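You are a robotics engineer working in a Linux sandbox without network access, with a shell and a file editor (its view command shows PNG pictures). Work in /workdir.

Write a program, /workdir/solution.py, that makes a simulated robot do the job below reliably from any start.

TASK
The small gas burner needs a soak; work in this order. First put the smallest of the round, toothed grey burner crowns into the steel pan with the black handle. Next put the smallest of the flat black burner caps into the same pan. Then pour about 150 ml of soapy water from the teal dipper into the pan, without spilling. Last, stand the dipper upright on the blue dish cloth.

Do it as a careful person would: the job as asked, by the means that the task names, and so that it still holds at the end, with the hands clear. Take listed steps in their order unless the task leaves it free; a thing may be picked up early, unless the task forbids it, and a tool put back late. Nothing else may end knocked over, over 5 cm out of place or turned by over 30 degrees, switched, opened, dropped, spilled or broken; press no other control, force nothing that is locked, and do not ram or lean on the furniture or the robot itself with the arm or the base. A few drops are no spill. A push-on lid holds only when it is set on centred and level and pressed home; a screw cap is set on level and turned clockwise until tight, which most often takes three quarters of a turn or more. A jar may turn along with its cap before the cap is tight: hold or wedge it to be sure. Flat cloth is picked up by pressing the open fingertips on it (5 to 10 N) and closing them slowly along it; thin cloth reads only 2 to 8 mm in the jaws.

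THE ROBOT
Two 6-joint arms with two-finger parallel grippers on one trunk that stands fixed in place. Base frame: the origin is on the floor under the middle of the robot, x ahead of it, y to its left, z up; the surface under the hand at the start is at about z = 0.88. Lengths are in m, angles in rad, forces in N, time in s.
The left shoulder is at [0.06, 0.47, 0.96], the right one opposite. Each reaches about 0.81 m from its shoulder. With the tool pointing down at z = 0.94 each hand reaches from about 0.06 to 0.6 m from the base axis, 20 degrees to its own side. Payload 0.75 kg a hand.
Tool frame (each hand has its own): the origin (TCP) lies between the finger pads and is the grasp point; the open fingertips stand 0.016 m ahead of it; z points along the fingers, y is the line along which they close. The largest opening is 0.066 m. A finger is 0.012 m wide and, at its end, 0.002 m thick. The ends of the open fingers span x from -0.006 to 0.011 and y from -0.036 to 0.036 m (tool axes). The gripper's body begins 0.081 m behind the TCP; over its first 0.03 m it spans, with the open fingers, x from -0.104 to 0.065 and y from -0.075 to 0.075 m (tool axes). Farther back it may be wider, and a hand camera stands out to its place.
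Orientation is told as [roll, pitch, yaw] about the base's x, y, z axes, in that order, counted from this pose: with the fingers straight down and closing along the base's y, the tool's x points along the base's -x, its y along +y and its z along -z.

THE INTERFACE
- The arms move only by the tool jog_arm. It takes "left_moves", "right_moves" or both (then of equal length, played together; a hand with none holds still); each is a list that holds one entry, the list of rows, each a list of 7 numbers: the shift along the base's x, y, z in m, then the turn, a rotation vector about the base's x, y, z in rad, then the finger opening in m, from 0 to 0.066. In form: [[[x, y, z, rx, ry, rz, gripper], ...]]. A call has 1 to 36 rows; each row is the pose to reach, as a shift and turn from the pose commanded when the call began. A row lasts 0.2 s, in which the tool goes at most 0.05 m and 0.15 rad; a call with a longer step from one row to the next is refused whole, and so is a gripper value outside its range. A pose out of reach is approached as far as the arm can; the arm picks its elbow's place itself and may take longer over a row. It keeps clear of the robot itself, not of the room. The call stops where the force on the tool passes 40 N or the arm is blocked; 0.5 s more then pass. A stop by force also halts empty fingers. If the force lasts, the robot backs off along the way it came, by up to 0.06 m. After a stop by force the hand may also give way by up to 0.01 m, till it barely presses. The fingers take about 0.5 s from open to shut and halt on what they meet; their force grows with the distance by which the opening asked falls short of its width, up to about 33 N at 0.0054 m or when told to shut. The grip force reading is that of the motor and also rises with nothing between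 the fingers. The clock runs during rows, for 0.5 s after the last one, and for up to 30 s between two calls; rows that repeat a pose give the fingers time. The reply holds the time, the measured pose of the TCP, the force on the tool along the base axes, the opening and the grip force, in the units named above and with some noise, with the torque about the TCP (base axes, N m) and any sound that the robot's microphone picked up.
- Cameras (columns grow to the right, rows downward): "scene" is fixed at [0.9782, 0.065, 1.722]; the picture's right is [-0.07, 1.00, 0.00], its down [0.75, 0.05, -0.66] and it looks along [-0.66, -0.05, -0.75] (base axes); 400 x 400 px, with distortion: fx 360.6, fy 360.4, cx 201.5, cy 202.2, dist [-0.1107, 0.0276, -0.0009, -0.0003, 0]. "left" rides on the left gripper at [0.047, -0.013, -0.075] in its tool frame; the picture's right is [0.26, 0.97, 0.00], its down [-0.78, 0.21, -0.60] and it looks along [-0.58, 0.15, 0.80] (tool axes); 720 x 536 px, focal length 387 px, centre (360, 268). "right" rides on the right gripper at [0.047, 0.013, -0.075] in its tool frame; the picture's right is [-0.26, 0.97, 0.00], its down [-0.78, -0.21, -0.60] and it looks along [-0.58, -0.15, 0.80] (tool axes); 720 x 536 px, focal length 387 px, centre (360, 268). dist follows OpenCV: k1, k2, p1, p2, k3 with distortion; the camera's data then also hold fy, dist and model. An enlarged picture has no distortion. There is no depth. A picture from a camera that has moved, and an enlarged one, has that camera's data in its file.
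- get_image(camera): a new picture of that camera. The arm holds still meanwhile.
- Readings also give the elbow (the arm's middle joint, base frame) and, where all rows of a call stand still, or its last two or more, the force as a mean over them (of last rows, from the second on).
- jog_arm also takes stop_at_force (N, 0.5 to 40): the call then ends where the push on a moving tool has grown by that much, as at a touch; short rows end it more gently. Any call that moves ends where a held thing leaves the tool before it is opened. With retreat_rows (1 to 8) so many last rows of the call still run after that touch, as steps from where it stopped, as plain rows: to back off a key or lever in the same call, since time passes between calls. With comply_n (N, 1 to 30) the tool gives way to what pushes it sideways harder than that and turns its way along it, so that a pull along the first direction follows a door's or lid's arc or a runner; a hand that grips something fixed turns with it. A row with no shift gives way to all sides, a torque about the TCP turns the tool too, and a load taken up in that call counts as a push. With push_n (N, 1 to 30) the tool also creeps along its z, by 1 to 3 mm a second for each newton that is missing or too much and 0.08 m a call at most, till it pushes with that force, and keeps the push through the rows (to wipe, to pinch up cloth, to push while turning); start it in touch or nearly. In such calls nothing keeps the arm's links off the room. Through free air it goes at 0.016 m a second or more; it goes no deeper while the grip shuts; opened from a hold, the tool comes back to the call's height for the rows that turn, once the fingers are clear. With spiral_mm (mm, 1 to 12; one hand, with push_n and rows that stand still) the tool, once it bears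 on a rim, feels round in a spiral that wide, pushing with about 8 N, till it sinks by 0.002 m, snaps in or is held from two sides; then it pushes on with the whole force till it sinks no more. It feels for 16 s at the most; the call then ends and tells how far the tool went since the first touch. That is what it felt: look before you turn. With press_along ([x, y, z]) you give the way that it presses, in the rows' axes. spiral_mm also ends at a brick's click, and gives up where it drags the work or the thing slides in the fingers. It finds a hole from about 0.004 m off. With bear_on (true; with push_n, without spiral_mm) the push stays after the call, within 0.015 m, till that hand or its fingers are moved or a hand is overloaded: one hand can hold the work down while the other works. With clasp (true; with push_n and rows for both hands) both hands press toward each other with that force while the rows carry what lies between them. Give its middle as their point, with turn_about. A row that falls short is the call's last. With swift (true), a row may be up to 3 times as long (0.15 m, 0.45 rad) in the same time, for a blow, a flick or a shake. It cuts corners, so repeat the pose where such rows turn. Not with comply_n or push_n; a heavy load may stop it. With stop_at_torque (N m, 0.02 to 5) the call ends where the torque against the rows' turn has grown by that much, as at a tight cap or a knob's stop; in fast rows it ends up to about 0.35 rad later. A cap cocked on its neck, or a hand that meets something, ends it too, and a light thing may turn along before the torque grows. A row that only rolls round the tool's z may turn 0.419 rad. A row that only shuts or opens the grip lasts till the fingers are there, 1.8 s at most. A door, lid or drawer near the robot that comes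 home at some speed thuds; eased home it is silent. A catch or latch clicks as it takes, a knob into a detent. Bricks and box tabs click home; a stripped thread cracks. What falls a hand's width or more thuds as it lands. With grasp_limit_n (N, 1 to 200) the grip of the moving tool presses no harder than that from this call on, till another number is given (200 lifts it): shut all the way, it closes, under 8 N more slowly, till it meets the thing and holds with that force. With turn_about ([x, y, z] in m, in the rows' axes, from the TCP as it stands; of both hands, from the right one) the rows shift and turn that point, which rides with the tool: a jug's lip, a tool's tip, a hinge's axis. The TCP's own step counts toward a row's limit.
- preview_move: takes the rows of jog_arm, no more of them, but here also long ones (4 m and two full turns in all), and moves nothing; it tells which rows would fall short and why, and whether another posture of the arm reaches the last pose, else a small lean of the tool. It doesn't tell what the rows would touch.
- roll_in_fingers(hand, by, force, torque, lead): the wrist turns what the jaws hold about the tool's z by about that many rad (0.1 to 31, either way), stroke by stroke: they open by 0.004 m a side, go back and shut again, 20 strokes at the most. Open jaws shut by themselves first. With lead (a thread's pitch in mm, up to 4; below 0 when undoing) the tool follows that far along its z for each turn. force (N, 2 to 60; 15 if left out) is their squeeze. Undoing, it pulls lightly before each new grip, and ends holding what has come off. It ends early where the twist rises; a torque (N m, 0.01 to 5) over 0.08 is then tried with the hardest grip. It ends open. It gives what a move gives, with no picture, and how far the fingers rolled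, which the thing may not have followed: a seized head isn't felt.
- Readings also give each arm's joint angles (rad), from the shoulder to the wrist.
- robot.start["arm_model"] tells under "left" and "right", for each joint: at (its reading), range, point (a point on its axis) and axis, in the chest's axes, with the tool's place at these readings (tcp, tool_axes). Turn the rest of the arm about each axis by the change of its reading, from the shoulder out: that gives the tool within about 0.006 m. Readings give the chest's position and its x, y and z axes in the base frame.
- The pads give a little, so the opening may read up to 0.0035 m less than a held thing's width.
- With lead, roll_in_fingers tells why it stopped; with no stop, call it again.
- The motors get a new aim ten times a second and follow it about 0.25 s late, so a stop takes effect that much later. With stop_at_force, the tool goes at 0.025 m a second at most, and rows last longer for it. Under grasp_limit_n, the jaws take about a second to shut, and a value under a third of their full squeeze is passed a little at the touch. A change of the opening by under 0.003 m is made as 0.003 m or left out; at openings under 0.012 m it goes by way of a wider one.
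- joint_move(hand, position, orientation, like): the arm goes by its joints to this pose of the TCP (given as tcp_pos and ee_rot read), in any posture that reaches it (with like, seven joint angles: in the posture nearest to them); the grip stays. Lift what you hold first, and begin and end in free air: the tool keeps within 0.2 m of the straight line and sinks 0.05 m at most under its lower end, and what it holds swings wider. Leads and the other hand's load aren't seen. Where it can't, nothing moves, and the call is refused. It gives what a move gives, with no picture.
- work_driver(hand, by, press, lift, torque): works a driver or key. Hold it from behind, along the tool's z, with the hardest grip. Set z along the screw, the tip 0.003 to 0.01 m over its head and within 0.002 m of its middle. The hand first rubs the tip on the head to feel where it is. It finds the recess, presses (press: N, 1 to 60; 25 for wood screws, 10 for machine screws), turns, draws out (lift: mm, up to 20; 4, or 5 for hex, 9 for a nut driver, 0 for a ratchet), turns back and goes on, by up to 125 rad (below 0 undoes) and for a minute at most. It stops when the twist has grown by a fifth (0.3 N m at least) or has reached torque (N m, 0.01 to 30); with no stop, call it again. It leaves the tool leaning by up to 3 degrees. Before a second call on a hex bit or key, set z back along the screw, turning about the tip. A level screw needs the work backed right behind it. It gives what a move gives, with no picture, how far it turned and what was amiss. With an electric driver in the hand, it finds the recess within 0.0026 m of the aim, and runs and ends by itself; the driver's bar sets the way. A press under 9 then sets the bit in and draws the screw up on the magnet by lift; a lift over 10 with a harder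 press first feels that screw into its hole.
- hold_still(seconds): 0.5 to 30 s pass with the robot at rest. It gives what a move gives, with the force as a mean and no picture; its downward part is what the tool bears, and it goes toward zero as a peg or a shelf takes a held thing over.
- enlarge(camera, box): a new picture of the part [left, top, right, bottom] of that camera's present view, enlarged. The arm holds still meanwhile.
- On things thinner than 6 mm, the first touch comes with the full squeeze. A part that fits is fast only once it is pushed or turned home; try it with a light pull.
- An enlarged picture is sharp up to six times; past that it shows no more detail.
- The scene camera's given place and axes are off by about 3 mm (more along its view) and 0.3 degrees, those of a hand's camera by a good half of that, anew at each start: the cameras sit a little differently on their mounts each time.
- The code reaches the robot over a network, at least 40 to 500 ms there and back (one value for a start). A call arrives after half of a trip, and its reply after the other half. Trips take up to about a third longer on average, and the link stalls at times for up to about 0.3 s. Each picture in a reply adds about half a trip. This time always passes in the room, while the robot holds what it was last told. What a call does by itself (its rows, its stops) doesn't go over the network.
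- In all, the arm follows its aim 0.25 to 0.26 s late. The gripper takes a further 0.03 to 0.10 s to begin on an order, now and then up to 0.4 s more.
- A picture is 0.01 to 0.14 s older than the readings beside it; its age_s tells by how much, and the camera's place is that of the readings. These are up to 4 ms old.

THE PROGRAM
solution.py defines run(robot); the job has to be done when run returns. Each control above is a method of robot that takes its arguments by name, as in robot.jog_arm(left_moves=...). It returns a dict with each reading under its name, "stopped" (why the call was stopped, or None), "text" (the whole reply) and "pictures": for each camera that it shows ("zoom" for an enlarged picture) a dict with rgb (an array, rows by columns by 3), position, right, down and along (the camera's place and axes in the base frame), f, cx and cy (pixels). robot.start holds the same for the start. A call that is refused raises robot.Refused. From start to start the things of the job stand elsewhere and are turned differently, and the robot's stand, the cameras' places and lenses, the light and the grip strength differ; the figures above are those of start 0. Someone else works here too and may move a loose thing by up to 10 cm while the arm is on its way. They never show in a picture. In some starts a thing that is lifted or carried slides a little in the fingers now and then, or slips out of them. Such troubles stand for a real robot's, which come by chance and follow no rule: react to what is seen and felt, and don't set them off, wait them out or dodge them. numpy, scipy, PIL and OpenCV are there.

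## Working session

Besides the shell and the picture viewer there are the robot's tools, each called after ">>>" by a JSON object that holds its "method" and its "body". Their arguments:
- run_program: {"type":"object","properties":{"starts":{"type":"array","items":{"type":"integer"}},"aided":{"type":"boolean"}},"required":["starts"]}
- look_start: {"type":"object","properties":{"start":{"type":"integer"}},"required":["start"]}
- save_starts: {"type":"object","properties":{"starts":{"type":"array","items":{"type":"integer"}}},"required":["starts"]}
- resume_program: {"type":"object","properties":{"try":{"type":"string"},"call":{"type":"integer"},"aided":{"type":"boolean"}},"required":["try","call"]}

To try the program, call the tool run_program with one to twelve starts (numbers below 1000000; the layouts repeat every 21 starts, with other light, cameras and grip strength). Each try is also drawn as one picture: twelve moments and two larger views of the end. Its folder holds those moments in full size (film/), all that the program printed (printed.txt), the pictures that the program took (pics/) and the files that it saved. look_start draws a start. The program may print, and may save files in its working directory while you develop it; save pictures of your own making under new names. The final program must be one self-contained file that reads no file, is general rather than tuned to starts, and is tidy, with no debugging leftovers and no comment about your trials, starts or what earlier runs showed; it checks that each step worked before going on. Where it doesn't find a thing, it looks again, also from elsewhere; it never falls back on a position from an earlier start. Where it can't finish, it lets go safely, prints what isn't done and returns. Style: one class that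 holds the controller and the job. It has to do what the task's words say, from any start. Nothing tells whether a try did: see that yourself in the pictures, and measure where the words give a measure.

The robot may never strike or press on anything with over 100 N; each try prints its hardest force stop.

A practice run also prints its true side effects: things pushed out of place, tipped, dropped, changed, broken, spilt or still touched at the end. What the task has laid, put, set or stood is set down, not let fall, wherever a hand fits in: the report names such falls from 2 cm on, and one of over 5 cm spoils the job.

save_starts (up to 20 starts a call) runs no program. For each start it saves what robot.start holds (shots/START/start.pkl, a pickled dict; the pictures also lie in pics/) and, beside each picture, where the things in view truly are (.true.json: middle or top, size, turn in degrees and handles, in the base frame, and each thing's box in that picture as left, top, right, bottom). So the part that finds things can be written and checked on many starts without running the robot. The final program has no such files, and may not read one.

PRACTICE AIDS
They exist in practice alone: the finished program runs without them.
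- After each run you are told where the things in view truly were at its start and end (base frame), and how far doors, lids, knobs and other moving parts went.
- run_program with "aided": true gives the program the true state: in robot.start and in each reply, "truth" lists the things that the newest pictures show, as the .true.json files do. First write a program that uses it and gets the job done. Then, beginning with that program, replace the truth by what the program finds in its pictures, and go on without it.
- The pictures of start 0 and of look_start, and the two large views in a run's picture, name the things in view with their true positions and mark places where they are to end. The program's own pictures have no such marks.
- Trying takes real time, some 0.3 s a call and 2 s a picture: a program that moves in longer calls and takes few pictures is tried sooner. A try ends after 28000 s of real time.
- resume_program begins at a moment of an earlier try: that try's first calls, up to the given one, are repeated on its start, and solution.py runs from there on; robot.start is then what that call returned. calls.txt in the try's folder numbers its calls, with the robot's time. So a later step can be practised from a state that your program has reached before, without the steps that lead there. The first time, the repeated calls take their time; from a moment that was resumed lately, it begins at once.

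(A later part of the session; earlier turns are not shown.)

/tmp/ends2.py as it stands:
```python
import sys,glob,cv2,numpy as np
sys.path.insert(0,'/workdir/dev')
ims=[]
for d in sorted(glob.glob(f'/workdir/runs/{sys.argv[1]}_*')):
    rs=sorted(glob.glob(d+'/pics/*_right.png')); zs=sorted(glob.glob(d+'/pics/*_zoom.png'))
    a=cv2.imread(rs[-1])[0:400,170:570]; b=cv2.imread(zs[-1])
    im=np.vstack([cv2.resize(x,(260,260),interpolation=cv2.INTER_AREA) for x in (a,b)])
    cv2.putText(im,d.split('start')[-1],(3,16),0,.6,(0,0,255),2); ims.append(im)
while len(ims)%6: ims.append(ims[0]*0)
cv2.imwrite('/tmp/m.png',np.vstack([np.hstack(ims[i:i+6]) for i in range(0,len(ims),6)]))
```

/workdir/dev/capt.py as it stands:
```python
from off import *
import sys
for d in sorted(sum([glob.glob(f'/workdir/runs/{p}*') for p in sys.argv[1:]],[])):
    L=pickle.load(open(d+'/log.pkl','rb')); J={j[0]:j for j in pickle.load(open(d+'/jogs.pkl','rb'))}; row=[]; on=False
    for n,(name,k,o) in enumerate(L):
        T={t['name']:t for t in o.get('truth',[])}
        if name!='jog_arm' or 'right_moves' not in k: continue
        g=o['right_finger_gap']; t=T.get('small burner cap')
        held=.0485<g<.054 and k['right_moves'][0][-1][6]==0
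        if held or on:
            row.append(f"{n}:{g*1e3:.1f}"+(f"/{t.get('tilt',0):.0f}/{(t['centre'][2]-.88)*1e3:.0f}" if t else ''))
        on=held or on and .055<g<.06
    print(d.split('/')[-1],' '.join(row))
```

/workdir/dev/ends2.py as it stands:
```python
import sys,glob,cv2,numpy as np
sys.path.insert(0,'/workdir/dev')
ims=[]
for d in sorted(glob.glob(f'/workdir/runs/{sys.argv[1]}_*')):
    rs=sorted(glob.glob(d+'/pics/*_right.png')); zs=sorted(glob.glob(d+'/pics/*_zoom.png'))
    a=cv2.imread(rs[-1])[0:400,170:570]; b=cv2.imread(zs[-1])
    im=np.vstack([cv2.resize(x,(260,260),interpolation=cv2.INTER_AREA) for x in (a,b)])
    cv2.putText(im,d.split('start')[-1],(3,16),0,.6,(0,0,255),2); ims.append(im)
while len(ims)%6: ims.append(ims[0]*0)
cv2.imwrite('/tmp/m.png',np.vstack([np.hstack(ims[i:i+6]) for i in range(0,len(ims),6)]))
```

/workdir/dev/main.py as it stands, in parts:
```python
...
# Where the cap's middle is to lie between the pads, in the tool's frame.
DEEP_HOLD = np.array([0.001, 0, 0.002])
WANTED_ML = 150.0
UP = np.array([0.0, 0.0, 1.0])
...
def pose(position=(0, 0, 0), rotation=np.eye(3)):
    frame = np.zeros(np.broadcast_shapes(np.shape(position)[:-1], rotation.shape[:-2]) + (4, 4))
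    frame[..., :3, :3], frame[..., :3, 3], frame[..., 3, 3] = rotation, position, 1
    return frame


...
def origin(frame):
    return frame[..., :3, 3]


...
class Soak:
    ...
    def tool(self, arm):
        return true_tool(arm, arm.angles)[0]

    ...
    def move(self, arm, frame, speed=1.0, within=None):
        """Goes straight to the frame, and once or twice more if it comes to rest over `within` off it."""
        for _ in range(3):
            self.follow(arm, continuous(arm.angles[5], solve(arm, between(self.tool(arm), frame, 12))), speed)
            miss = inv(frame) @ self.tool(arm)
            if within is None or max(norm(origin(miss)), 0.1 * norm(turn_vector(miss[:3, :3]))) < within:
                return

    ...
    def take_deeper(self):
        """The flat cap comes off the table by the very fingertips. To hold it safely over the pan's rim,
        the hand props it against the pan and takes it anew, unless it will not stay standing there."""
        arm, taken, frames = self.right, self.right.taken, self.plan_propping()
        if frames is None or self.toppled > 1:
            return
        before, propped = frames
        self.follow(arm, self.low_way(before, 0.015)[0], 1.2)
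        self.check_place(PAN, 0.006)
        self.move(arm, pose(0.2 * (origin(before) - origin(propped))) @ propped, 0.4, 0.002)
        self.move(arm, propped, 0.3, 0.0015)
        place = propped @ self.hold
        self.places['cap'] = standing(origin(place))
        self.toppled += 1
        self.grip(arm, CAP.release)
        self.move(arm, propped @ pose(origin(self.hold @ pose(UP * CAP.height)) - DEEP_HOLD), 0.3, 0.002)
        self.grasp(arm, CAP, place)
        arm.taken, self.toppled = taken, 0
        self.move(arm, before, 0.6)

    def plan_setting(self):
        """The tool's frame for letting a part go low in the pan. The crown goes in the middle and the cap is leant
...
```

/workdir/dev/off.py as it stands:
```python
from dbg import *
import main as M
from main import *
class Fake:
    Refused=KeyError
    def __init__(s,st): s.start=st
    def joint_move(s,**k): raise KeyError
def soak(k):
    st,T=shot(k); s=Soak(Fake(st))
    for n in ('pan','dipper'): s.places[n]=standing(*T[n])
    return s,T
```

```bash
cd /workdir/dev; sed -n 1110,1432p main.py
```

```text
                self.follow(arm, continuous(arm.angles[5], solve(arm, pose(UP * 0.001) @ place @ way @ grip)), 0.3)
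        finally:
            self.grip(arm, OPEN)
        self.places['dipper'] = place @ way[-1]
        self.lift(arm, UP * np.array([[0.06], [0.04]]), 0.5)
        self.find(DIPPER)

    def take_dipper(self):
        """Takes the dipper by its handle and lifts it just off the table."""
        arm = self.left

        def aim(place, back):
            return self.before(arm, place @ HANDLE_GRIP, back)

        self.park(self.right)
        self.grip(arm, OPEN)
        self.find(PAN)
        self.find(DIPPER)
        if len(arm.sights) < 3:
            self.learn_arm(arm, DIPPER, 0.17)
        if self.ease(self.places['dipper'][None])[0] < 0:
            self.swing_dipper()
        self.close_in(arm, DIPPER, aim, (0.13, 0.085))
        place = self.places['dipper']
        for back in (0.045, 0.0):
            self.move(arm, aim(place, back), 0.4, 0.002)
            self.check_place(DIPPER, 0.012)
        self.grasp(arm, DIPPER, self.places['dipper'])
        self.watch_dipper()
        inward = heading(bearing(origin(self.tool(arm)), arm.points[1]))
        self.lift(arm, UP * 0.028 + np.arange(4)[:, None] * 0.015 * inward, 0.15, 0.006)
        self.hold = self.hold @ pose(GRIPPED, turn([0, -0.06, 0])) @ pose(-GRIPPED)
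        self.watch_dipper()

    def dipper(self):
        return self.tool(self.left) @ self.hold

    def watch_dipper(self):
        """Sees how the dipper hangs in the hand. Returns the picture, or None if it does not show that."""
        expected = self.dipper()
        view = self.zoom(apply(expected, np.array([[0.02, 0, 0.055]]))[0], 0.115)
        for slip in sorted(block(0, np.arange(-1, 5) * -0.1, (-0.08, 0, 0.08)), key=norm):
            guess = expected @ pose(BEARING, turn(slip)) @ pose(-BEARING)
            frame, share = fit(view, DIPPER, guess, (0.004, 0.004, 0.004, 0.06, 0.06, 0.04), 0.008, GRIPPED)
            if share > 0.28:
                self.hold = inv(self.tool(self.left)) @ frame
                return view
        return None

    def dipper_load(self):
        """Points of the dipper and of the hand that holds it, in the dipper's frame."""
        return np.vstack([DIPPER_BODY, apply(inv(self.hold), HAND[::3])])

    def room_for(self, frames):
        """The left arm's joint angles with the dipper at the frames, and how far it then stays from the pan."""
        angles = solve(self.left, frames @ inv(self.hold)).reshape(*frames.shape[:-2], 6)
        return angles, self.clearance(apply(frames, self.dipper_load()), ignore=['crown', 'cap'])

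    def bring(self, frames, speed):
        """Takes the dipper through the frames, and rights it if the fingers tell that it has slid meanwhile."""
        arm, gap = self.left, self.left.gap
        self.follow(arm, continuous(arm.angles[5], solve(arm, frames @ inv(self.hold))), speed)
        if abs(arm.gap - gap) > 0.0015:
            self.steady(frames[-1])

    def steady(self, frame, within=0.003):
        """Brings the dipper itself to a frame near by, however it now hangs in the hand."""
        self.watch_dipper()
        self.move(self.left, frame @ inv(self.hold), 0.3, within)

    def raised(self, frames, first, last):
        """Lifts ways of the dipper off the table, from the first height to the last one, and between them no higher
        than the things in the way demand, for a dipper that slips should not fall far."""
        points, heights = apply(frames, self.dipper_load()), np.full(frames.shape[:2], TABLE + SKIM_HEIGHT)
        for height in np.arange(TABLE + SKIM_HEIGHT, CARRY_HEIGHT, 0.008):
            tight = self.clearance(points + UP * height, ignore=['crown', 'cap']) < 0.012
            heights[tight] = height + 0.008
        depths = points[..., 0].max(-1)
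        heights[(depths > BARE_DEPTH) & (depths > depths[:, :1] + 0.003)] = CARRY_HEIGHT
        heights = maximum_filter1d(heights, 3)
        heights = np.c_[np.full(len(heights), first), heights, np.full(len(heights), last)]
        heights = np.minimum(np.maximum.accumulate(heights, 1), np.maximum.accumulate(heights[:, ::-1], 1)[:, ::-1])
        return pose(heights[:, 1:, None] * UP) @ np.concatenate([frames, frames[:, -1:]], 1)

    def plan_carry(self, goal):
        """The level dipper's frames on a short, low way to the goal that the wrist can follow, or None."""
        arm, now = self.left, self.dipper()
        start, share = np.r_[origin(now)[:2], 0, yaw_of(now)], np.linspace(0, 1, 15)[1:, None]
        ways, spin = [], wrap(yaw_of(goal) - yaw_of(now))
        for spin in (spin, spin - 2 * np.pi * np.sign(spin)):
            end = np.r_[origin(goal)[:2], 0, start[3] + spin]
            for x, gone, turned in block((-0.1, -0.05, 0, 0.05), (0, 0.25, 0.5), (0, 0.25, 0.5, 0.75, 1)):
                stops = [start, start + (end - start) * [gone, gone, 0, turned] + [x, 0, 0, 0], end]
                ways.append(np.vstack([start] + [a + share * (b - a) for a, b in zip(stops, stops[1:])]))
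        ways = np.array(ways)
        frames = pose(ways[..., :3], turn(ways[..., 3].reshape(-1, 1) * UP).reshape(*ways.shape[:2], 3, 3))
        frames = self.raised(frames, now[2, 3], goal[2, 3])
        angles, room = self.room_for(frames)
        reach, bend = margin(arm, continuous(arm.angles[5], angles)), np.nan_to_num(angles[..., 2])
        score = 10 * np.minimum(reach, 0.12) + 60 * np.minimum(room, 0.012) + np.minimum(bend, 1)
        score += 10 * np.minimum(frames[..., 0, 3], TABLE_EDGE + 0.06)
        steps = norm(np.diff(apply(frames, DIPPER_BODY[::16]), axis=1), axis=-1).max(-1)
        effort = (steps * (1 + 30 * (frames[:, 1:, 2, 3] - TABLE - SKIM_HEIGHT))).sum(1)
        best = np.argmax(score.min(1) + score.mean(1) - effort)
        return frames[best] if reach[best].min() > -0.02 and room[best].min() > 0 else None

    def carry(self, goal):
        """Carries the dipper to the goal in legs, seeing between them that the hold and the way are still good."""
        self.check_hold()
        frames = self.plan_carry(goal)
        if frames is None:
            self.rest_dipper()
            raise RuntimeError('there is no way to carry the dipper')
        heights = frames[:, 2, 3]
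        low, risen = np.argmax(heights > heights[0] + 0.01), np.argmax(heights > heights.max() - 0.01) + 1
        for leg in np.split(frames, [low // 2, low, risen, (risen + len(frames)) // 2]):
            if len(leg) and norm(leg[-1] - self.dipper()) > 0.01:
                self.check_place(PAN, 0.012)
                self.bring(leg, 0.6)
                self.watch_dipper()
                self.check_hold()
                if apply(self.dipper(), DIPPER_BOWL)[:, 2].min() < leg[-1, 2, 3] - 0.008:
                    self.steady(leg[-1])

    def check_hold(self):
        """Sets the dipper down, to be taken anew, if it is near the table and has slid far toward the fingertips."""
        if self.left.gap > self.left.first_gap + 0.003 and self.dipper()[2, 3] < TABLE + 0.04 and self.rest_dipper():
            raise RuntimeError('the dipper slid in the hand')

    def rest_dipper(self):
        """Sets the dipper down right where it is. False if there is no room for it on the table."""
        place = standing(origin(self.dipper()), yaw_of(self.dipper()))
        room = self.room_for(place[None])[1][0] > 0.003 and TABLE_EDGE + 0.03 < place[0, 3] < BARE_DEPTH
        if room:
            self.set_down(place)
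        return room

    def pouring(self, azimuth, tilts):
        """The dipper's frames with its foot just over the pan, tilted to its spout."""
        tilts = np.atleast_1d(tilts)
        heights = TABLE + PAN.top + np.interp(tilts, (0, DRY_TILT), (0.02, 0.012))
        feet = origin(self.places['pan']) * [1, 1, 0] - FOOT_BEHIND * heading(azimuth) + heights[:, None] * UP
        return pose(feet, turn(UP * (azimuth + np.pi / 2)) @ turn(tilts[:, None] * [1, 0, 0])) @ pose(-DIPPER_FOOT)

    def plan_pour(self):
        """The direction to pour in: free of the pan's handle, easy on the arm and open to the scene camera."""
        azimuths = np.radians(np.arange(-40, 111, 10))
        angles, room = self.room_for(np.array([self.pouring(azimuth, np.arange(7) * 0.11) for azimuth in azimuths]))
        camera = bearing(origin(self.places['pan']), origin(self.scene.frame))
        score = 10 * np.minimum(margin(self.left, angles), 0.2) + 200 * np.minimum(room, 0.008)
        score = (score + 3 * np.minimum(np.nan_to_num(angles[..., 2]), 1.35)).min(1)
        score += 1.5 * np.minimum(np.abs(wrap(azimuths + np.pi / 2 - camera)), 1.0) - 0.1 * np.abs(azimuths - 0.4)
        for poor in self.poor_azimuths:
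            score -= np.abs(azimuths - poor) < 0.3
        return azimuths[np.argmax(score)]

    def hover(self, azimuth):
        """Holds the dipper level over the pan, and sees that the pan is still there."""
        level = self.pouring(azimuth, 0)[0]
        if apart(self.dipper(), level) > 0.02:
            self.carry(level)
        self.steady(level)
        self.check_place(PAN, 0.006)

    def gauge(self, azimuth):
        """Millilitres in the level dipper, read from the water's edge on its far wall."""
        for _ in range(3):
            self.wait(2.0)
            view = self.watch_dipper()
            if view is not None:
                line = water_line(view, self.dipper())
                if np.isfinite(line).sum() >= 12:
                    return water_below(0, UP * np.nanpercentile(line, 30))
        self.poor_azimuths.append(azimuth)
        raise RuntimeError('the water in the dipper is not to be seen')

    def tilt_for(self, kept):
        """The tilt at which so many millilitres stay in the dipper."""
        tilts = np.linspace(1.3, 0.05, 126)
        return np.interp(kept - self.held_back, [water_below(tilt, DIPPER_LIP) for tilt in tilts], tilts)

    def tip(self, azimuth, dry, tilt):
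        """Tips the dipper to the tilt, slowly from where it is still `dry`, lets it run off and rights it."""
        self.bring(self.pouring(azimuth, np.linspace(0, dry, 8)), 0.5)
        self.steady(self.pouring(azimuth, dry)[0])
        self.check_place(PAN, 0.006)
        self.bring(self.pouring(azimuth, np.linspace(dry, tilt, 8)), 0.1)
        self.wait(6.0)
        self.watch_dipper()
        self.tipped = max(self.tipped, np.arcsin(self.dipper()[2, 1]))
        self.bring(self.pouring(azimuth, np.linspace(tilt, dry, 8)), 0.5)
        self.wait(2.0)
        self.bring(self.pouring(azimuth, np.linspace(dry, 0, 8)), 0.5)

    def pour(self):
        """Pours a little less than is wanted, measures what has left the dipper and makes up the rest."""
        if not self.left.holding:
            self.take_dipper()
        else:
            self.find(PAN)
        azimuth = self.plan_pour()
        for _ in range(5):
            self.hover(azimuth)
            water = self.gauge(azimuth)
            self.full = self.full or water
            self.poured = self.full - water
            if self.poured > WANTED_ML - 14:
                return
            if self.tipped:
                self.held_back = np.clip(water - water_below(self.tipped, DIPPER_LIP), HELD_BACK - 50, HELD_BACK + 50)
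            tilt = self.tilt_for(self.full - WANTED_ML + 3)
            self.tip(azimuth, max(self.tilt_for(water) - 0.08, DRY_TILT), tilt)
        self.poor_azimuths.append(azimuth)
        raise RuntimeError('the water does not run as it should')

    def plan_standing(self):
        """The dipper's frame on the cloth, near its middle, where the arm reaches it well and clear of the pan."""
        x, y, yaws = block((-0.03, 0), (-0.03, -0.015, 0, 0.015, 0.03), np.radians(np.arange(120, 241, 10))).T
        frames = pose(self.cloth + np.c_[x, y, 0 * x], turn(yaws[:, None] * UP))
        angles, room = self.room_for(frames[:, None] @ pose(np.array([0, 0.05, 0.12])[:, None] * UP))
        score = 2 * np.minimum(margin(self.left, angles), 0.6).min(1) + 100 * np.minimum(room, 0.025).min(1)
        return frames[np.argmax(score - 0.3 * np.abs(yaws - 2.6) - 20 * np.hypot(x, y))]

    def set_down(self, goal):
        """Lowers the dipper from just over the goal till it stands, and lets it go."""
        arm = self.left

        def lower(height, speed, within=None):
            self.move(arm, self.before(arm, pose(UP * height) @ goal @ inv(self.hold), 0), speed, within)
            self.watch_dipper()

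        self.watch_dipper()
        for height in (0.02, 0.006):
            lower(height, 0.3, 0.004)
        for _ in range(2):
            with suppress(RuntimeError):
                lower(-0.001, 0.12)
            if self.dipper()[2, 3] < TABLE + 0.005:
                break
        self.places['dipper'] = standing(origin(self.dipper()), yaw_of(self.dipper()))
        self.grip(arm, OPEN)
        self.withdraw(arm)

    def stands_on_cloth(self):
        self.park(self.left)
        self.find(DIPPER)
        self.see_cloth(self.overview())
        return np.abs(self.cloth - origin(self.places['dipper'])).max() < 0.045

    def stand_dipper(self):
        if not self.left.holding:
            if self.stands_on_cloth():
                return
            self.take_dipper()
        self.see_cloth(self.overview())
        cloth, goal = self.cloth, self.plan_standing()
        self.carry(pose(UP * 0.05) @ goal)
        self.see_cloth(self.overview())
        if norm(self.cloth - cloth) > 0.025:
            raise RuntimeError('the cloth is not where it was')
        self.set_down(goal)
        if not self.stands_on_cloth():
            raise RuntimeError('the dipper does not stand on the cloth')

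    # -------------------------------------------------------------- the job

    def survey(self):
        """Finds the things of the job and learns how the right arm's readings err."""
        self.find(DIPPER)
        self.range_scene()
        for kind in (DIPPER, PAN, CAP, CROWN):
            self.find(kind)
        self.find_cloth()
        self.learn_arm(self.right, CAP, 0.15)
        self.confirm(PAN)

    def draw_back(self):
        """Frees the right hand and takes both hands out of the way."""
        if self.right.holding:
            self.put_back()
        for arm in (self.right, self.left):
            self.withdraw(arm)
            self.park(arm)

    def persist(self, step):
        """Does a step. Where it goes wrong, the hands draw back and it begins anew from what is then seen."""
        for tries_left in reversed(range(TRIES)):
            try:
                return step()
            except (RuntimeError, self.robot.Refused) as trouble:
                if not tries_left:
                    raise
                print(f'Trying again: {trouble}.')
            with suppress(RuntimeError, self.robot.Refused):
                self.draw_back()

    def let_go(self):
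        """Puts what the hands hold back where it was taken from, and takes them clear."""
        if self.left.holding:
            self.carry(pose(UP * 0.04) @ self.left.taken)
            self.set_down(self.left.taken)
        self.draw_back()

    def run(self):
        steps = [('find the things', self.survey),
                 ('put the crown into the pan', lambda: self.put_in_pan(CROWN)),
                 ('put the cap into the pan', lambda: self.put_in_pan(CAP)),
                 ('pour the water', self.pour),
                 ('stand the dipper on the cloth', self.stand_dipper)]
        try:
            while steps:
                self.persist(steps[0][1])
                del steps[0]
            print(f'Done; about {self.poured:.0f} ml were poured.')
        except (RuntimeError, self.robot.Refused) as trouble:
            with suppress(RuntimeError, self.robot.Refused):
                self.persist(self.let_go)
            left_over = ', '.join(name for name, _ in steps)
            print(f'Gave up, as {trouble}; {self.poured:.0f} ml were poured. Not done: {left_over}.')


def run(robot):
    Soak(robot).run()
```

```bash
cd /workdir/dev; python - <<'E'
s=open('main.py').read()
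s=s.replace("DEEP_HOLD = np.array([0.001, 0, 0.002])","DEEP_HOLD = np.array([0.001, 0, 0.004])")
old="""        arm.taken, self.toppled = taken, 0
        self.move(arm, before, 0.6)
"""
new="""        arm.taken, self.toppled = taken, 0
        self.move(arm, pose(0.1 * (origin(before) - origin(propped)) + UP * 0.015) @ self.tool(arm), 0.5)
        self.move(arm, pose(UP * 0.008) @ before, 0.6)
"""
assert old in s
s=s.replace(old,new)
open('main.py','w').write(s)
E
cat exp10.py; cat main.py harness.py exp10.py > ../solution.py; awk 'length>120' main.py
```

```text
def experiment(s):
    s.find_cloth=lambda:None
    for step in (s.survey,lambda:s.put_in_pan(CROWN),lambda:s.put_in_pan(CAP)): s.persist(step)
```

>>> {"method": "run_program", "body": {"starts": [48,204,216,237,233,235,109,200], "aided": true}}

```text
start 48: the program ran to its end; ended at 217 s after 103 calls; force stops 0; side effects: none; picture: runs/058_start48/film.png
truly, at the start (base frame, m): small burner crown middle [0.343, -0.082, 0.89], turned -143.0 degrees; milk pan middle [0.515, 0.036, 0.929], turned 0.0 degrees; small burner cap middle [0.479, -0.231, 0.882], turned 126.0 degrees; water dipper middle [0.348, 0.298, 0.925], turned -11.0 degrees; dish cloth middle [0.628, 0.213, 0.881], its own corners [[0.521, 0.309, 0.881], [0.529, 0.113, 0.881], [0.728, 0.12, 0.881], [0.72, 0.317, 0.881]], 100% lying open
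truly, at the end (base frame, m): small burner crown middle [0.442, 0.058, 0.897], turned -77.0 degrees; milk pan middle [0.516, 0.04, 0.929], turned 0.0 degrees; small burner cap middle [0.471, 0.053, 0.897], turned 19.0 degrees; water dipper middle [0.348, 0.298, 0.925], turned -11.0 degrees; dish cloth middle [0.628, 0.213, 0.881], its own corners [[0.521, 0.309, 0.881], [0.529, 0.113, 0.881], [0.728, 0.12, 0.881], [0.72, 0.317, 0.881]], 100% lying open; wok burner crown middle [0.672, -0.153, 0.891], turned -90.0 degrees; soap bar middle [0.659, -0.257, 0.893], turned -36.0 degrees; top drawer middle [0.467, 0.475, 0.756], slid to 0.0 (shut 0.0, open 0.475); scouring sponge middle [0.774, -0.124, 0.89]
truly, parts that move: top drawer slides from 0 (shut) to 475 (open) mm: 0 at the start, 0 to 0 on the way, 0 at the end; cleaning cupboard door turns from 0 (shut) to 108 (open) degrees: 0 at the start, 0 to 0 on the way, 0 at the end

start 204: the program ran to its end; ended at 239 s after 101 calls; force stops 0; side effects: none; picture: runs/058_start204/film.png
truly, at the start (base frame, m): small burner crown middle [0.31, -0.102, 0.89], turned -139.0 degrees; milk pan middle [0.515, 0.036, 0.929], turned 0.0 degrees; small burner cap middle [0.396, -0.192, 0.882], turned 18.0 degrees; water dipper middle [0.361, 0.264, 0.925], turned 174.0 degrees; dish cloth middle [0.628, 0.213, 0.881], its own corners [[0.521, 0.309, 0.881], [0.529, 0.113, 0.881], [0.728, 0.12, 0.881], [0.72, 0.317, 0.881]], 100% lying open
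truly, at the end (base frame, m): small burner crown middle [0.436, 0.042, 0.897], turned -14.0 degrees; milk pan middle [0.505, 0.025, 0.929], turned 0.0 degrees; small burner cap middle [0.427, 0.02, 0.899], turned -82.0 degrees; water dipper middle [0.361, 0.264, 0.925], turned 174.0 degrees; dish cloth middle [0.628, 0.213, 0.881], its own corners [[0.521, 0.309, 0.881], [0.529, 0.113, 0.881], [0.728, 0.12, 0.881], [0.72, 0.317, 0.881]], 100% lying open; wok burner crown middle [0.672, -0.153, 0.891], turned -90.0 degrees; soap bar middle [0.659, -0.257, 0.893], turned -36.0 degrees; scouring sponge middle [0.774, -0.124, 0.89]; top drawer middle [0.467, 0.475, 0.756], slid to 0.0 (shut 0.0, open 0.475)
truly, parts that move: top drawer slides from 0 (shut) to 475 (open) mm: 0 at the start, 0 to 0 on the way, 0 at the end

start 216: the program ran to its end; ended at 308 s after 143 calls; force stops 0; side effects: none; picture: runs/058_start216/film.png
truly, at the start (base frame, m): small burner crown middle [0.343, -0.082, 0.89], turned -143.0 degrees; milk pan middle [0.515, 0.037, 0.929], turned 0.0 degrees; small burner cap middle [0.479, -0.231, 0.882], turned 126.0 degrees; water dipper middle [0.347, 0.298, 0.925], turned -11.0 degrees; dish cloth middle [0.628, 0.213, 0.881], its own corners [[0.521, 0.31, 0.881], [0.529, 0.113, 0.881], [0.728, 0.12, 0.881], [0.72, 0.317, 0.881]], 100% lying open; wok burner ring middle [0.615, -0.428, 0.883], turned -90.0 degrees
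truly, at the end (base frame, m): small burner crown middle [0.443, 0.048, 0.897], turned -77.0 degrees; milk pan middle [0.513, 0.037, 0.929], turned 1.0 degrees; small burner cap middle [0.473, 0.035, 0.897], turned -177.0 degrees; water dipper middle [0.347, 0.298, 0.925], turned -11.0 degrees; dish cloth middle [0.628, 0.213, 0.881], its own corners [[0.521, 0.31, 0.881], [0.529, 0.113, 0.881], [0.728, 0.12, 0.881], [0.72, 0.317, 0.881]], 100% lying open; wok burner crown middle [0.672, -0.153, 0.891], turned -90.0 degrees; soap bar middle [0.659, -0.257, 0.893], turned -36.0 degrees; top drawer middle [0.467, 0.475, 0.756], slid to 0.0 (shut 0.0, open 0.475); scouring sponge middle [0.774, -0.124, 0.89]
truly, parts that move: top drawer slides from 0 (shut) to 475 (open) mm: 0 at the start, 0 to 0 on the way, 0 at the end; cleaning cupboard door turns from 0 (shut) to 108 (open) degrees: 0 at the start, 0 to 0 on the way, 0 at the end
Trying again: the cap slipped out of the hand.

start 237: the program ran to its end; ended at 241 s after 104 calls; force stops 0; side effects: none; picture: runs/058_start237/film.png
truly, at the start (base frame, m): small burner crown middle [0.343, -0.082, 0.89], turned -143.0 degrees; milk pan middle [0.515, 0.037, 0.929], turned 0.0 degrees; small burner cap middle [0.479, -0.231, 0.882], turned 126.0 degrees; water dipper middle [0.347, 0.298, 0.925], turned -11.0 degrees; dish cloth middle [0.628, 0.213, 0.881], its own corners [[0.521, 0.31, 0.881], [0.529, 0.113, 0.881], [0.728, 0.12, 0.881], [0.72, 0.317, 0.881]], 100% lying open; wok burner ring middle [0.615, -0.428, 0.883], turned -90.0 degrees
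truly, at the end (base frame, m): small burner crown middle [0.444, 0.052, 0.897], turned -81.0 degrees; milk pan middle [0.515, 0.036, 0.929], turned 2.0 degrees; small burner cap middle [0.471, 0.046, 0.898], turned -134.0 degrees; water dipper middle [0.347, 0.298, 0.925], turned -11.0 degrees; dish cloth middle [0.628, 0.213, 0.881], its own corners [[0.521, 0.31, 0.881], [0.529, 0.113, 0.881], [0.728, 0.12, 0.881], [0.72, 0.317, 0.881]], 100% lying open; wok burner crown middle [0.672, -0.153, 0.891], turned -90.0 degrees; soap bar middle [0.659, -0.257, 0.893], turned -36.0 degrees; top drawer middle [0.467, 0.475, 0.756], slid to 0.0 (shut 0.0, open 0.475); scouring sponge middle [0.774, -0.124, 0.89]
truly, parts that move: top drawer slides from 0 (shut) to 475 (open) mm: 0 at the start, 0 to 0 on the way, 0 at the end; cleaning cupboard door turns from 0 (shut) to 108 (open) degrees: 0 at the start, 0 to 0 on the way, 0 at the end

start 233: the program ran to its end; ended at 222 s after 101 calls; force stops 0; side effects: none; picture: runs/058_start233/film.png
truly, at the start (base frame, m): small burner crown middle [0.28, -0.223, 0.89], turned -93.0 degrees; milk pan middle [0.515, -0.064, 0.929], turned 0.0 degrees; small burner cap middle [0.443, -0.236, 0.882], turned 179.0 degrees; water dipper middle [0.322, 0.261, 0.925], turned 97.0 degrees; dish cloth middle [0.628, 0.113, 0.881], its own corners [[0.521, 0.209, 0.881], [0.529, 0.013, 0.881], [0.728, 0.02, 0.881], [0.72, 0.217, 0.881]], 100% lying open
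truly, at the end (base frame, m): small burner crown middle [0.438, -0.054, 0.897], turned 105.0 degrees; milk pan middle [0.516, -0.06, 0.929], turned -1.0 degrees; small burner cap middle [0.462, -0.028, 0.896], turned 82.0 degrees; water dipper middle [0.322, 0.261, 0.925], turned 97.0 degrees; dish cloth middle [0.628, 0.113, 0.881], its own corners [[0.521, 0.209, 0.881], [0.529, 0.013, 0.881], [0.728, 0.02, 0.881], [0.72, 0.217, 0.881]], 100% lying open; wok burner crown middle [0.672, -0.253, 0.891], turned -90.0 degrees; soap bar middle [0.659, -0.357, 0.893], turned -36.0 degrees; top drawer middle [0.467, 0.375, 0.756], slid to 0.0 (shut 0.0, open 0.475); scouring sponge middle [0.774, -0.224, 0.89]
truly, parts that move: top drawer slides from 0 (shut) to 475 (open) mm: 0 at the start, 0 to 0 on the way, 0 at the end

start 235: the program ran to its end; ended at 219 s after 98 calls; force stops 0; side effects: none; picture: runs/058_start235/film.png
truly, at the start (base frame, m): small burner crown middle [0.473, -0.207, 0.89], turned -62.0 degrees; milk pan middle [0.353, -0.044, 0.929], turned -170.0 degrees; small burner cap middle [0.4, -0.295, 0.882], turned 19.0 degrees; water dipper middle [0.362, 0.16, 0.925], turned -177.0 degrees; dish cloth middle [0.628, 0.113, 0.881], its own corners [[0.521, 0.209, 0.881], [0.529, 0.013, 0.881], [0.728, 0.02, 0.881], [0.72, 0.217, 0.881]], 100% lying open; washing up bowl middle [0.685, 0.505, 0.955], turned 0.0 degrees; top drawer middle [0.467, 0.375, 0.756], slid to 0.0 (shut 0.0, open 0.475)
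truly, at the end (base frame, m): small burner crown middle [0.431, -0.027, 0.897], turned -167.0 degrees; milk pan middle [0.353, -0.043, 0.929], turned -170.0 degrees; small burner cap middle [0.441, 0.0, 0.898], turned -75.0 degrees; water dipper middle [0.362, 0.16, 0.925], turned -177.0 degrees; dish cloth middle [0.628, 0.113, 0.881], its own corners [[0.521, 0.209, 0.881], [0.529, 0.013, 0.881], [0.728, 0.02, 0.881], [0.72, 0.217, 0.881]], 100% lying open; wok burner crown middle [0.672, -0.253, 0.891], turned -90.0 degrees; soap bar middle [0.659, -0.357, 0.893], turned -36.0 degrees; top drawer middle [0.467, 0.375, 0.756], slid to 0.0 (shut 0.0, open 0.475)
truly, parts that move: top drawer slides from 0 (shut) to 475 (open) mm: 0 at the start, 0 to 0 on the way, 0 at the end; cleaning cupboard door turns from 0 (shut) to 108 (open) degrees: 0 at the start, 0 to 0 on the way, 0 at the end

start 109: the program ran to its end; ended at 200 s after 98 calls; force stops 0; side effects: none; picture: runs/058_start109/film.png
truly, at the start (base frame, m): small burner crown middle [0.473, -0.207, 0.89], turned -62.0 degrees; milk pan middle [0.353, -0.044, 0.929], turned -170.0 degrees; small burner cap middle [0.4, -0.295, 0.882], turned 19.0 degrees; water dipper middle [0.362, 0.16, 0.925], turned -177.0 degrees; dish cloth middle [0.628, 0.113, 0.881], its own corners [[0.521, 0.21, 0.881], [0.529, 0.013, 0.881], [0.728, 0.02, 0.881], [0.72, 0.217, 0.881]], 100% lying open; washing up bowl middle [0.685, 0.505, 0.955], turned 0.0 degrees; top drawer middle [0.467, 0.375, 0.756], slid to 0.0 (shut 0.0, open 0.475)
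truly, at the end (base frame, m): small burner crown middle [0.429, -0.035, 0.897], turned 171.0 degrees; milk pan middle [0.353, -0.044, 0.929], turned -170.0 degrees; small burner cap middle [0.438, -0.001, 0.896], turned -78.0 degrees; water dipper middle [0.362, 0.16, 0.925], turned -177.0 degrees; dish cloth middle [0.628, 0.113, 0.881], its own corners [[0.521, 0.21, 0.881], [0.529, 0.013, 0.881], [0.728, 0.02, 0.881], [0.72, 0.217, 0.881]], 100% lying open; wok burner crown middle [0.672, -0.253, 0.891], turned -90.0 degrees; soap bar middle [0.659, -0.357, 0.893], turned -36.0 degrees; top drawer middle [0.467, 0.375, 0.756], slid to 0.0 (shut 0.0, open 0.475)
truly, parts that move: top drawer slides from 0 (shut) to 475 (open) mm: 0 at the start, 0 to 0 on the way, 0 at the end; cleaning cupboard door turns from 0 (shut) to 108 (open) degrees: 0 at the start, 0 to 0 on the way, 0 at the end

start 200: the program ran to its end; ended at 419 s after 169 calls; force stops 0; side effects: none; picture: runs/058_start200/film.png
truly, at the start (base frame, m): small burner crown middle [0.36, -0.315, 0.89], turned -149.0 degrees; milk pan middle [0.515, -0.063, 0.929], turned 0.0 degrees; small burner cap middle [0.48, -0.354, 0.882], turned 19.0 degrees; water dipper middle [0.34, 0.224, 0.925], turned -123.0 degrees; dish cloth middle [0.628, 0.113, 0.881], its own corners [[0.521, 0.21, 0.881], [0.529, 0.013, 0.881], [0.728, 0.02, 0.881], [0.72, 0.217, 0.881]], 100% lying open; washing up bowl middle [0.685, 0.505, 0.955], turned 0.0 degrees
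truly, at the end (base frame, m): small burner crown middle [0.437, -0.05, 0.897], turned 23.0 degrees; milk pan middle [0.514, -0.06, 0.929], turned -4.0 degrees; small burner cap middle [0.457, -0.022, 0.896], turned 78.0 degrees; water dipper middle [0.34, 0.224, 0.925], turned -123.0 degrees; dish cloth middle [0.628, 0.113, 0.881], its own corners [[0.521, 0.21, 0.881], [0.529, 0.013, 0.881], [0.728, 0.02, 0.881], [0.72, 0.217, 0.881]], 100% lying open; wok burner crown middle [0.672, -0.253, 0.891], turned -90.0 degrees; soap bar middle [0.659, -0.357, 0.893], turned -36.0 degrees; scouring sponge middle [0.774, -0.224, 0.89]
Trying again: the cap slipped out of the hand.
Trying again: the pan is not where it was.
```

```bash
cd /workdir/dev; python ends2.py 058; python capt.py 058 2>&1 | tail -40
```

```text
058_start109 72:52.4/1/3 73:52.4/1/24 74:52.4/37/34 75:52.2/70/43 77:52.2/70/28 78:52.2/70/27 79:52.2/70/26 80:58.3/70/26 81:58.3/70/26 82:58.3/70/26 83:52.4/70/27 84:52.4/70/42 85:52.4/70/55 86:52.4/36/52 87:52.4/33/51 89:52.4/4/49 90:52.4/4/44 91:52.4/4/29 92:58.3/19/16 93:58.3/19/16 94:65.9/19/16
058_start200 69:52.6/0/2 70:52.6/0/20 71:52.6/39/34 72:0.0/0/2 104:52.6/0/2 105:52.6/1/20 106:52.6/40/35 107:52.6/70/42 109:52.6/70/30 110:52.6/70/26 111:52.6/70/26 112:52.6/71/26 113:57.4/69/26 114:57.4/69/26 115:52.6/69/26 116:52.6/69/40 117:52.6/69/55 118:52.6/39/55 119:52.6/28/48 121:52.6/19/36 122:52.6/5/34 123:52.6/5/12 124:65.5/0/2 144:52.6/1/3 145:52.6/1/24 146:52.6/39/36 147:52.6/70/43 149:52.6/70/31 150:52.6/73/26 151:52.6/72/26 152:58.5/72/26 153:58.5/71/26 154:52.4/72/26 155:52.4/71/40 156:52.4/71/53 157:52.4/34/53 158:52.4/40/54 160:52.4/10/51 161:52.4/10/45 162:52.4/10/30 163:58.3/20/16 164:58.3/20/16 165:66.1/20/16
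058_start204 72:52.4/1/3 73:52.4/1/18 74:52.4/39/36 75:52.4/71/43 77:52.4/70/32 78:52.4/70/29 79:52.4/71/26 80:58.4/71/26 81:58.4/71/26 82:52.4/71/26 83:52.0/68/37 84:52.0/68/54 85:52.0/38/60 86:52.0/31/53 88:52.0/2/60 89:52.0/3/47 90:52.0/2/39 91:52.0/1/39 92:52.0/3/38 93:53.6/1/37
058_start216 77:52.7/0/2 78:52.7/1/20 79:52.7/38/34 80:0.0/0/2 114:52.7/1/3 115:52.7/1/22 116:52.7/44/34 117:52.7/69/40 119:52.7/69/27 120:52.7/69/26 121:52.7/69/26 122:52.7/67/25 123:57.5/67/26 124:57.5/67/25 125:52.4/66/26 126:51.0/67/42 127:51.0/67/56 128:51.0/60/50 130:51.0/9/73 131:51.0/9/39 132:51.0/9/50 133:51.0/9/54 134:51.0/9/48 135:51.0/9/31 136:51.0/9/35 137:58.1/21/17 138:58.1/21/17 139:65.9/21/17
058_start233 70:52.5/0/2 71:52.5/1/20 72:52.2/41/35 73:52.2/71/41 75:52.2/71/28 76:52.2/71/26 77:52.2/71/26 78:52.2/72/26 79:52.2/71/26 80:58.1/71/26 81:58.1/71/26 82:58.1/72/26 83:58.1/72/26 84:52.2/72/26 85:52.2/72/42 86:52.2/72/59 87:52.2/40/55 88:52.2/31/51 90:52.2/5/51 91:52.2/5/43 92:52.2/6/43 93:52.2/5/45 94:52.2/5/31 95:58.5/19/16 96:58.5/19/16 97:65.9/19/16
058_start235 74:52.5/0/2 75:52.5/0/25 76:52.5/37/37 77:52.5/70/45 79:52.5/70/31 80:52.5/70/27 81:58.4/71/26 82:58.4/71/26 83:52.5/71/26 84:52.5/71/41 85:52.5/71/54 86:52.5/37/51 87:52.5/32/53 89:52.5/4/47 90:52.5/4/40 91:52.5/4/29 92:58.4/23/18 93:58.4/23/18 94:66.1/23/18
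058_start237 78:52.5/0/2 79:52.5/0/21 80:52.5/70/44 82:52.5/70/27 83:52.5/70/26 84:57.6/67/26 85:57.6/67/26 86:57.6/67/26 87:51.7/67/26 88:51.7/67/41 89:51.7/68/58 90:51.7/60/55 92:51.7/8/62 93:51.7/8/51 94:51.7/8/52 95:51.7/8/52 96:51.7/8/41 97:51.7/8/35 98:57.6/24/18 99:57.6/24/18 100:65.6/24/18
058_start48 77:52.5/0/3 78:52.5/1/21 79:52.5/38/35 80:52.5/70/40 82:52.5/70/27 83:52.5/70/26 84:52.5/70/26 85:52.5/70/26 86:58.4/69/26 87:58.4/69/26 88:52.3/69/26 89:52.3/69/41 90:52.3/68/57 91:52.3/59/55 93:52.3/8/61 94:52.3/7/51 95:52.3/7/55 96:52.3/8/42 97:58.2/23/17 98:58.2/23/17 99:65.9/23/17
```

View /tmp/m.png

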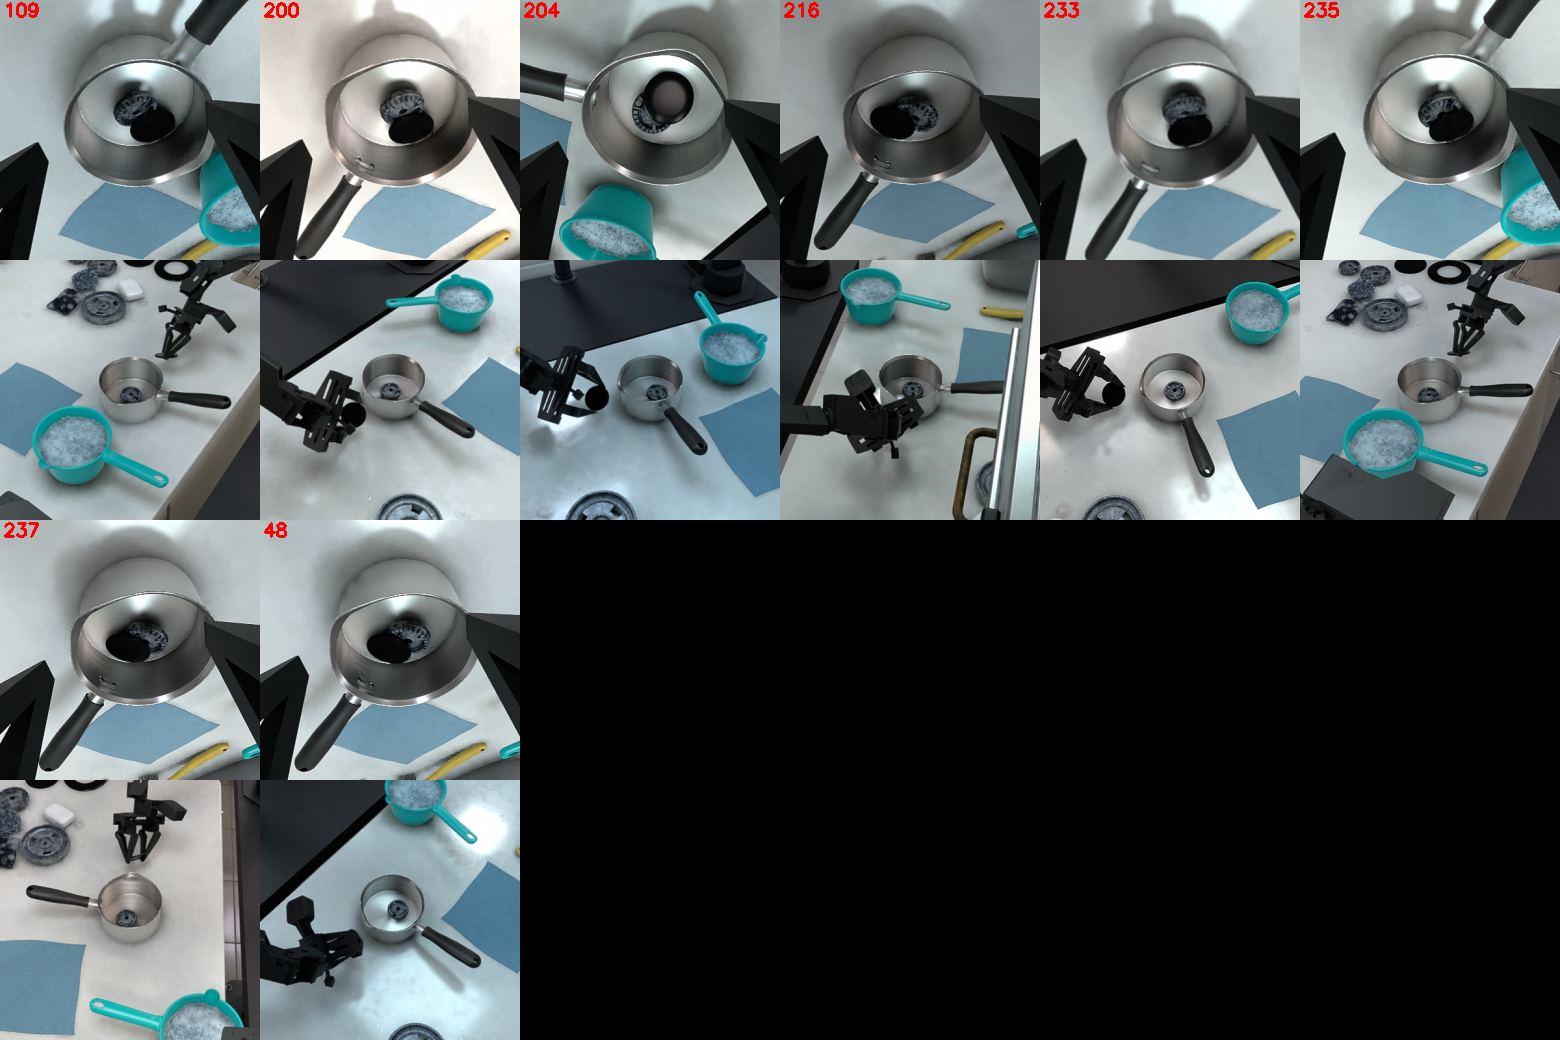

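```bash
cd /workdir/dev; python - <<'E'
import ast,re,collections
s=open('main.py').read()
t=ast.parse(s)
defs=[]
for n in t.body:
    if isinstance(n,(ast.FunctionDef,ast.ClassDef)): defs.append(n.name)
    if isinstance(n,ast.Assign):
        for x in n.targets:
            for y in ast.walk(x):
                if isinstance(y,ast.Name): defs.append(y.id)
    if isinstance(n,(ast.Import,ast.ImportFrom)):
        defs+= [a.asname or a.name for a in n.names]
    if isinstance(n,ast.ClassDef):
        defs+=[m.name for m in n.body if isinstance(m,ast.FunctionDef)]
c=collections.Counter(re.findall(r'\w+',s))
print('once:',[d for d in defs if c[d]<2])
# unused locals
for f in ast.walk(t):
    if isinstance(f,ast.FunctionDef):
        st={n.id for n in ast.walk(f) if isinstance(n,ast.Name) and isinstance(n.ctx,ast.Store)}|{a.arg for a in f.args.args}
        ld={n.id for n in ast.walk(f) if isinstance(n,ast.Name) and isinstance(n.ctx,ast.Load)}
        u=st-ld-{'_','self'}
        if u: print(f.name,u)
# record keys
keys={k.arg for n in ast.walk(t) if isinstance(n,ast.Call) and getattr(n.func,'id','')=='Record' for k in n.keywords if k.arg}
attrs={n.attr for n in ast.walk(t) if isinstance(n,ast.Attribute) and isinstance(n.ctx,ast.Load)}
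print('unused keys',keys-attrs)
E
cp main.py main_059.py; cp main.py ../solution.py
```

```text
once: ['__init__']
unused keys {'seen'}
```

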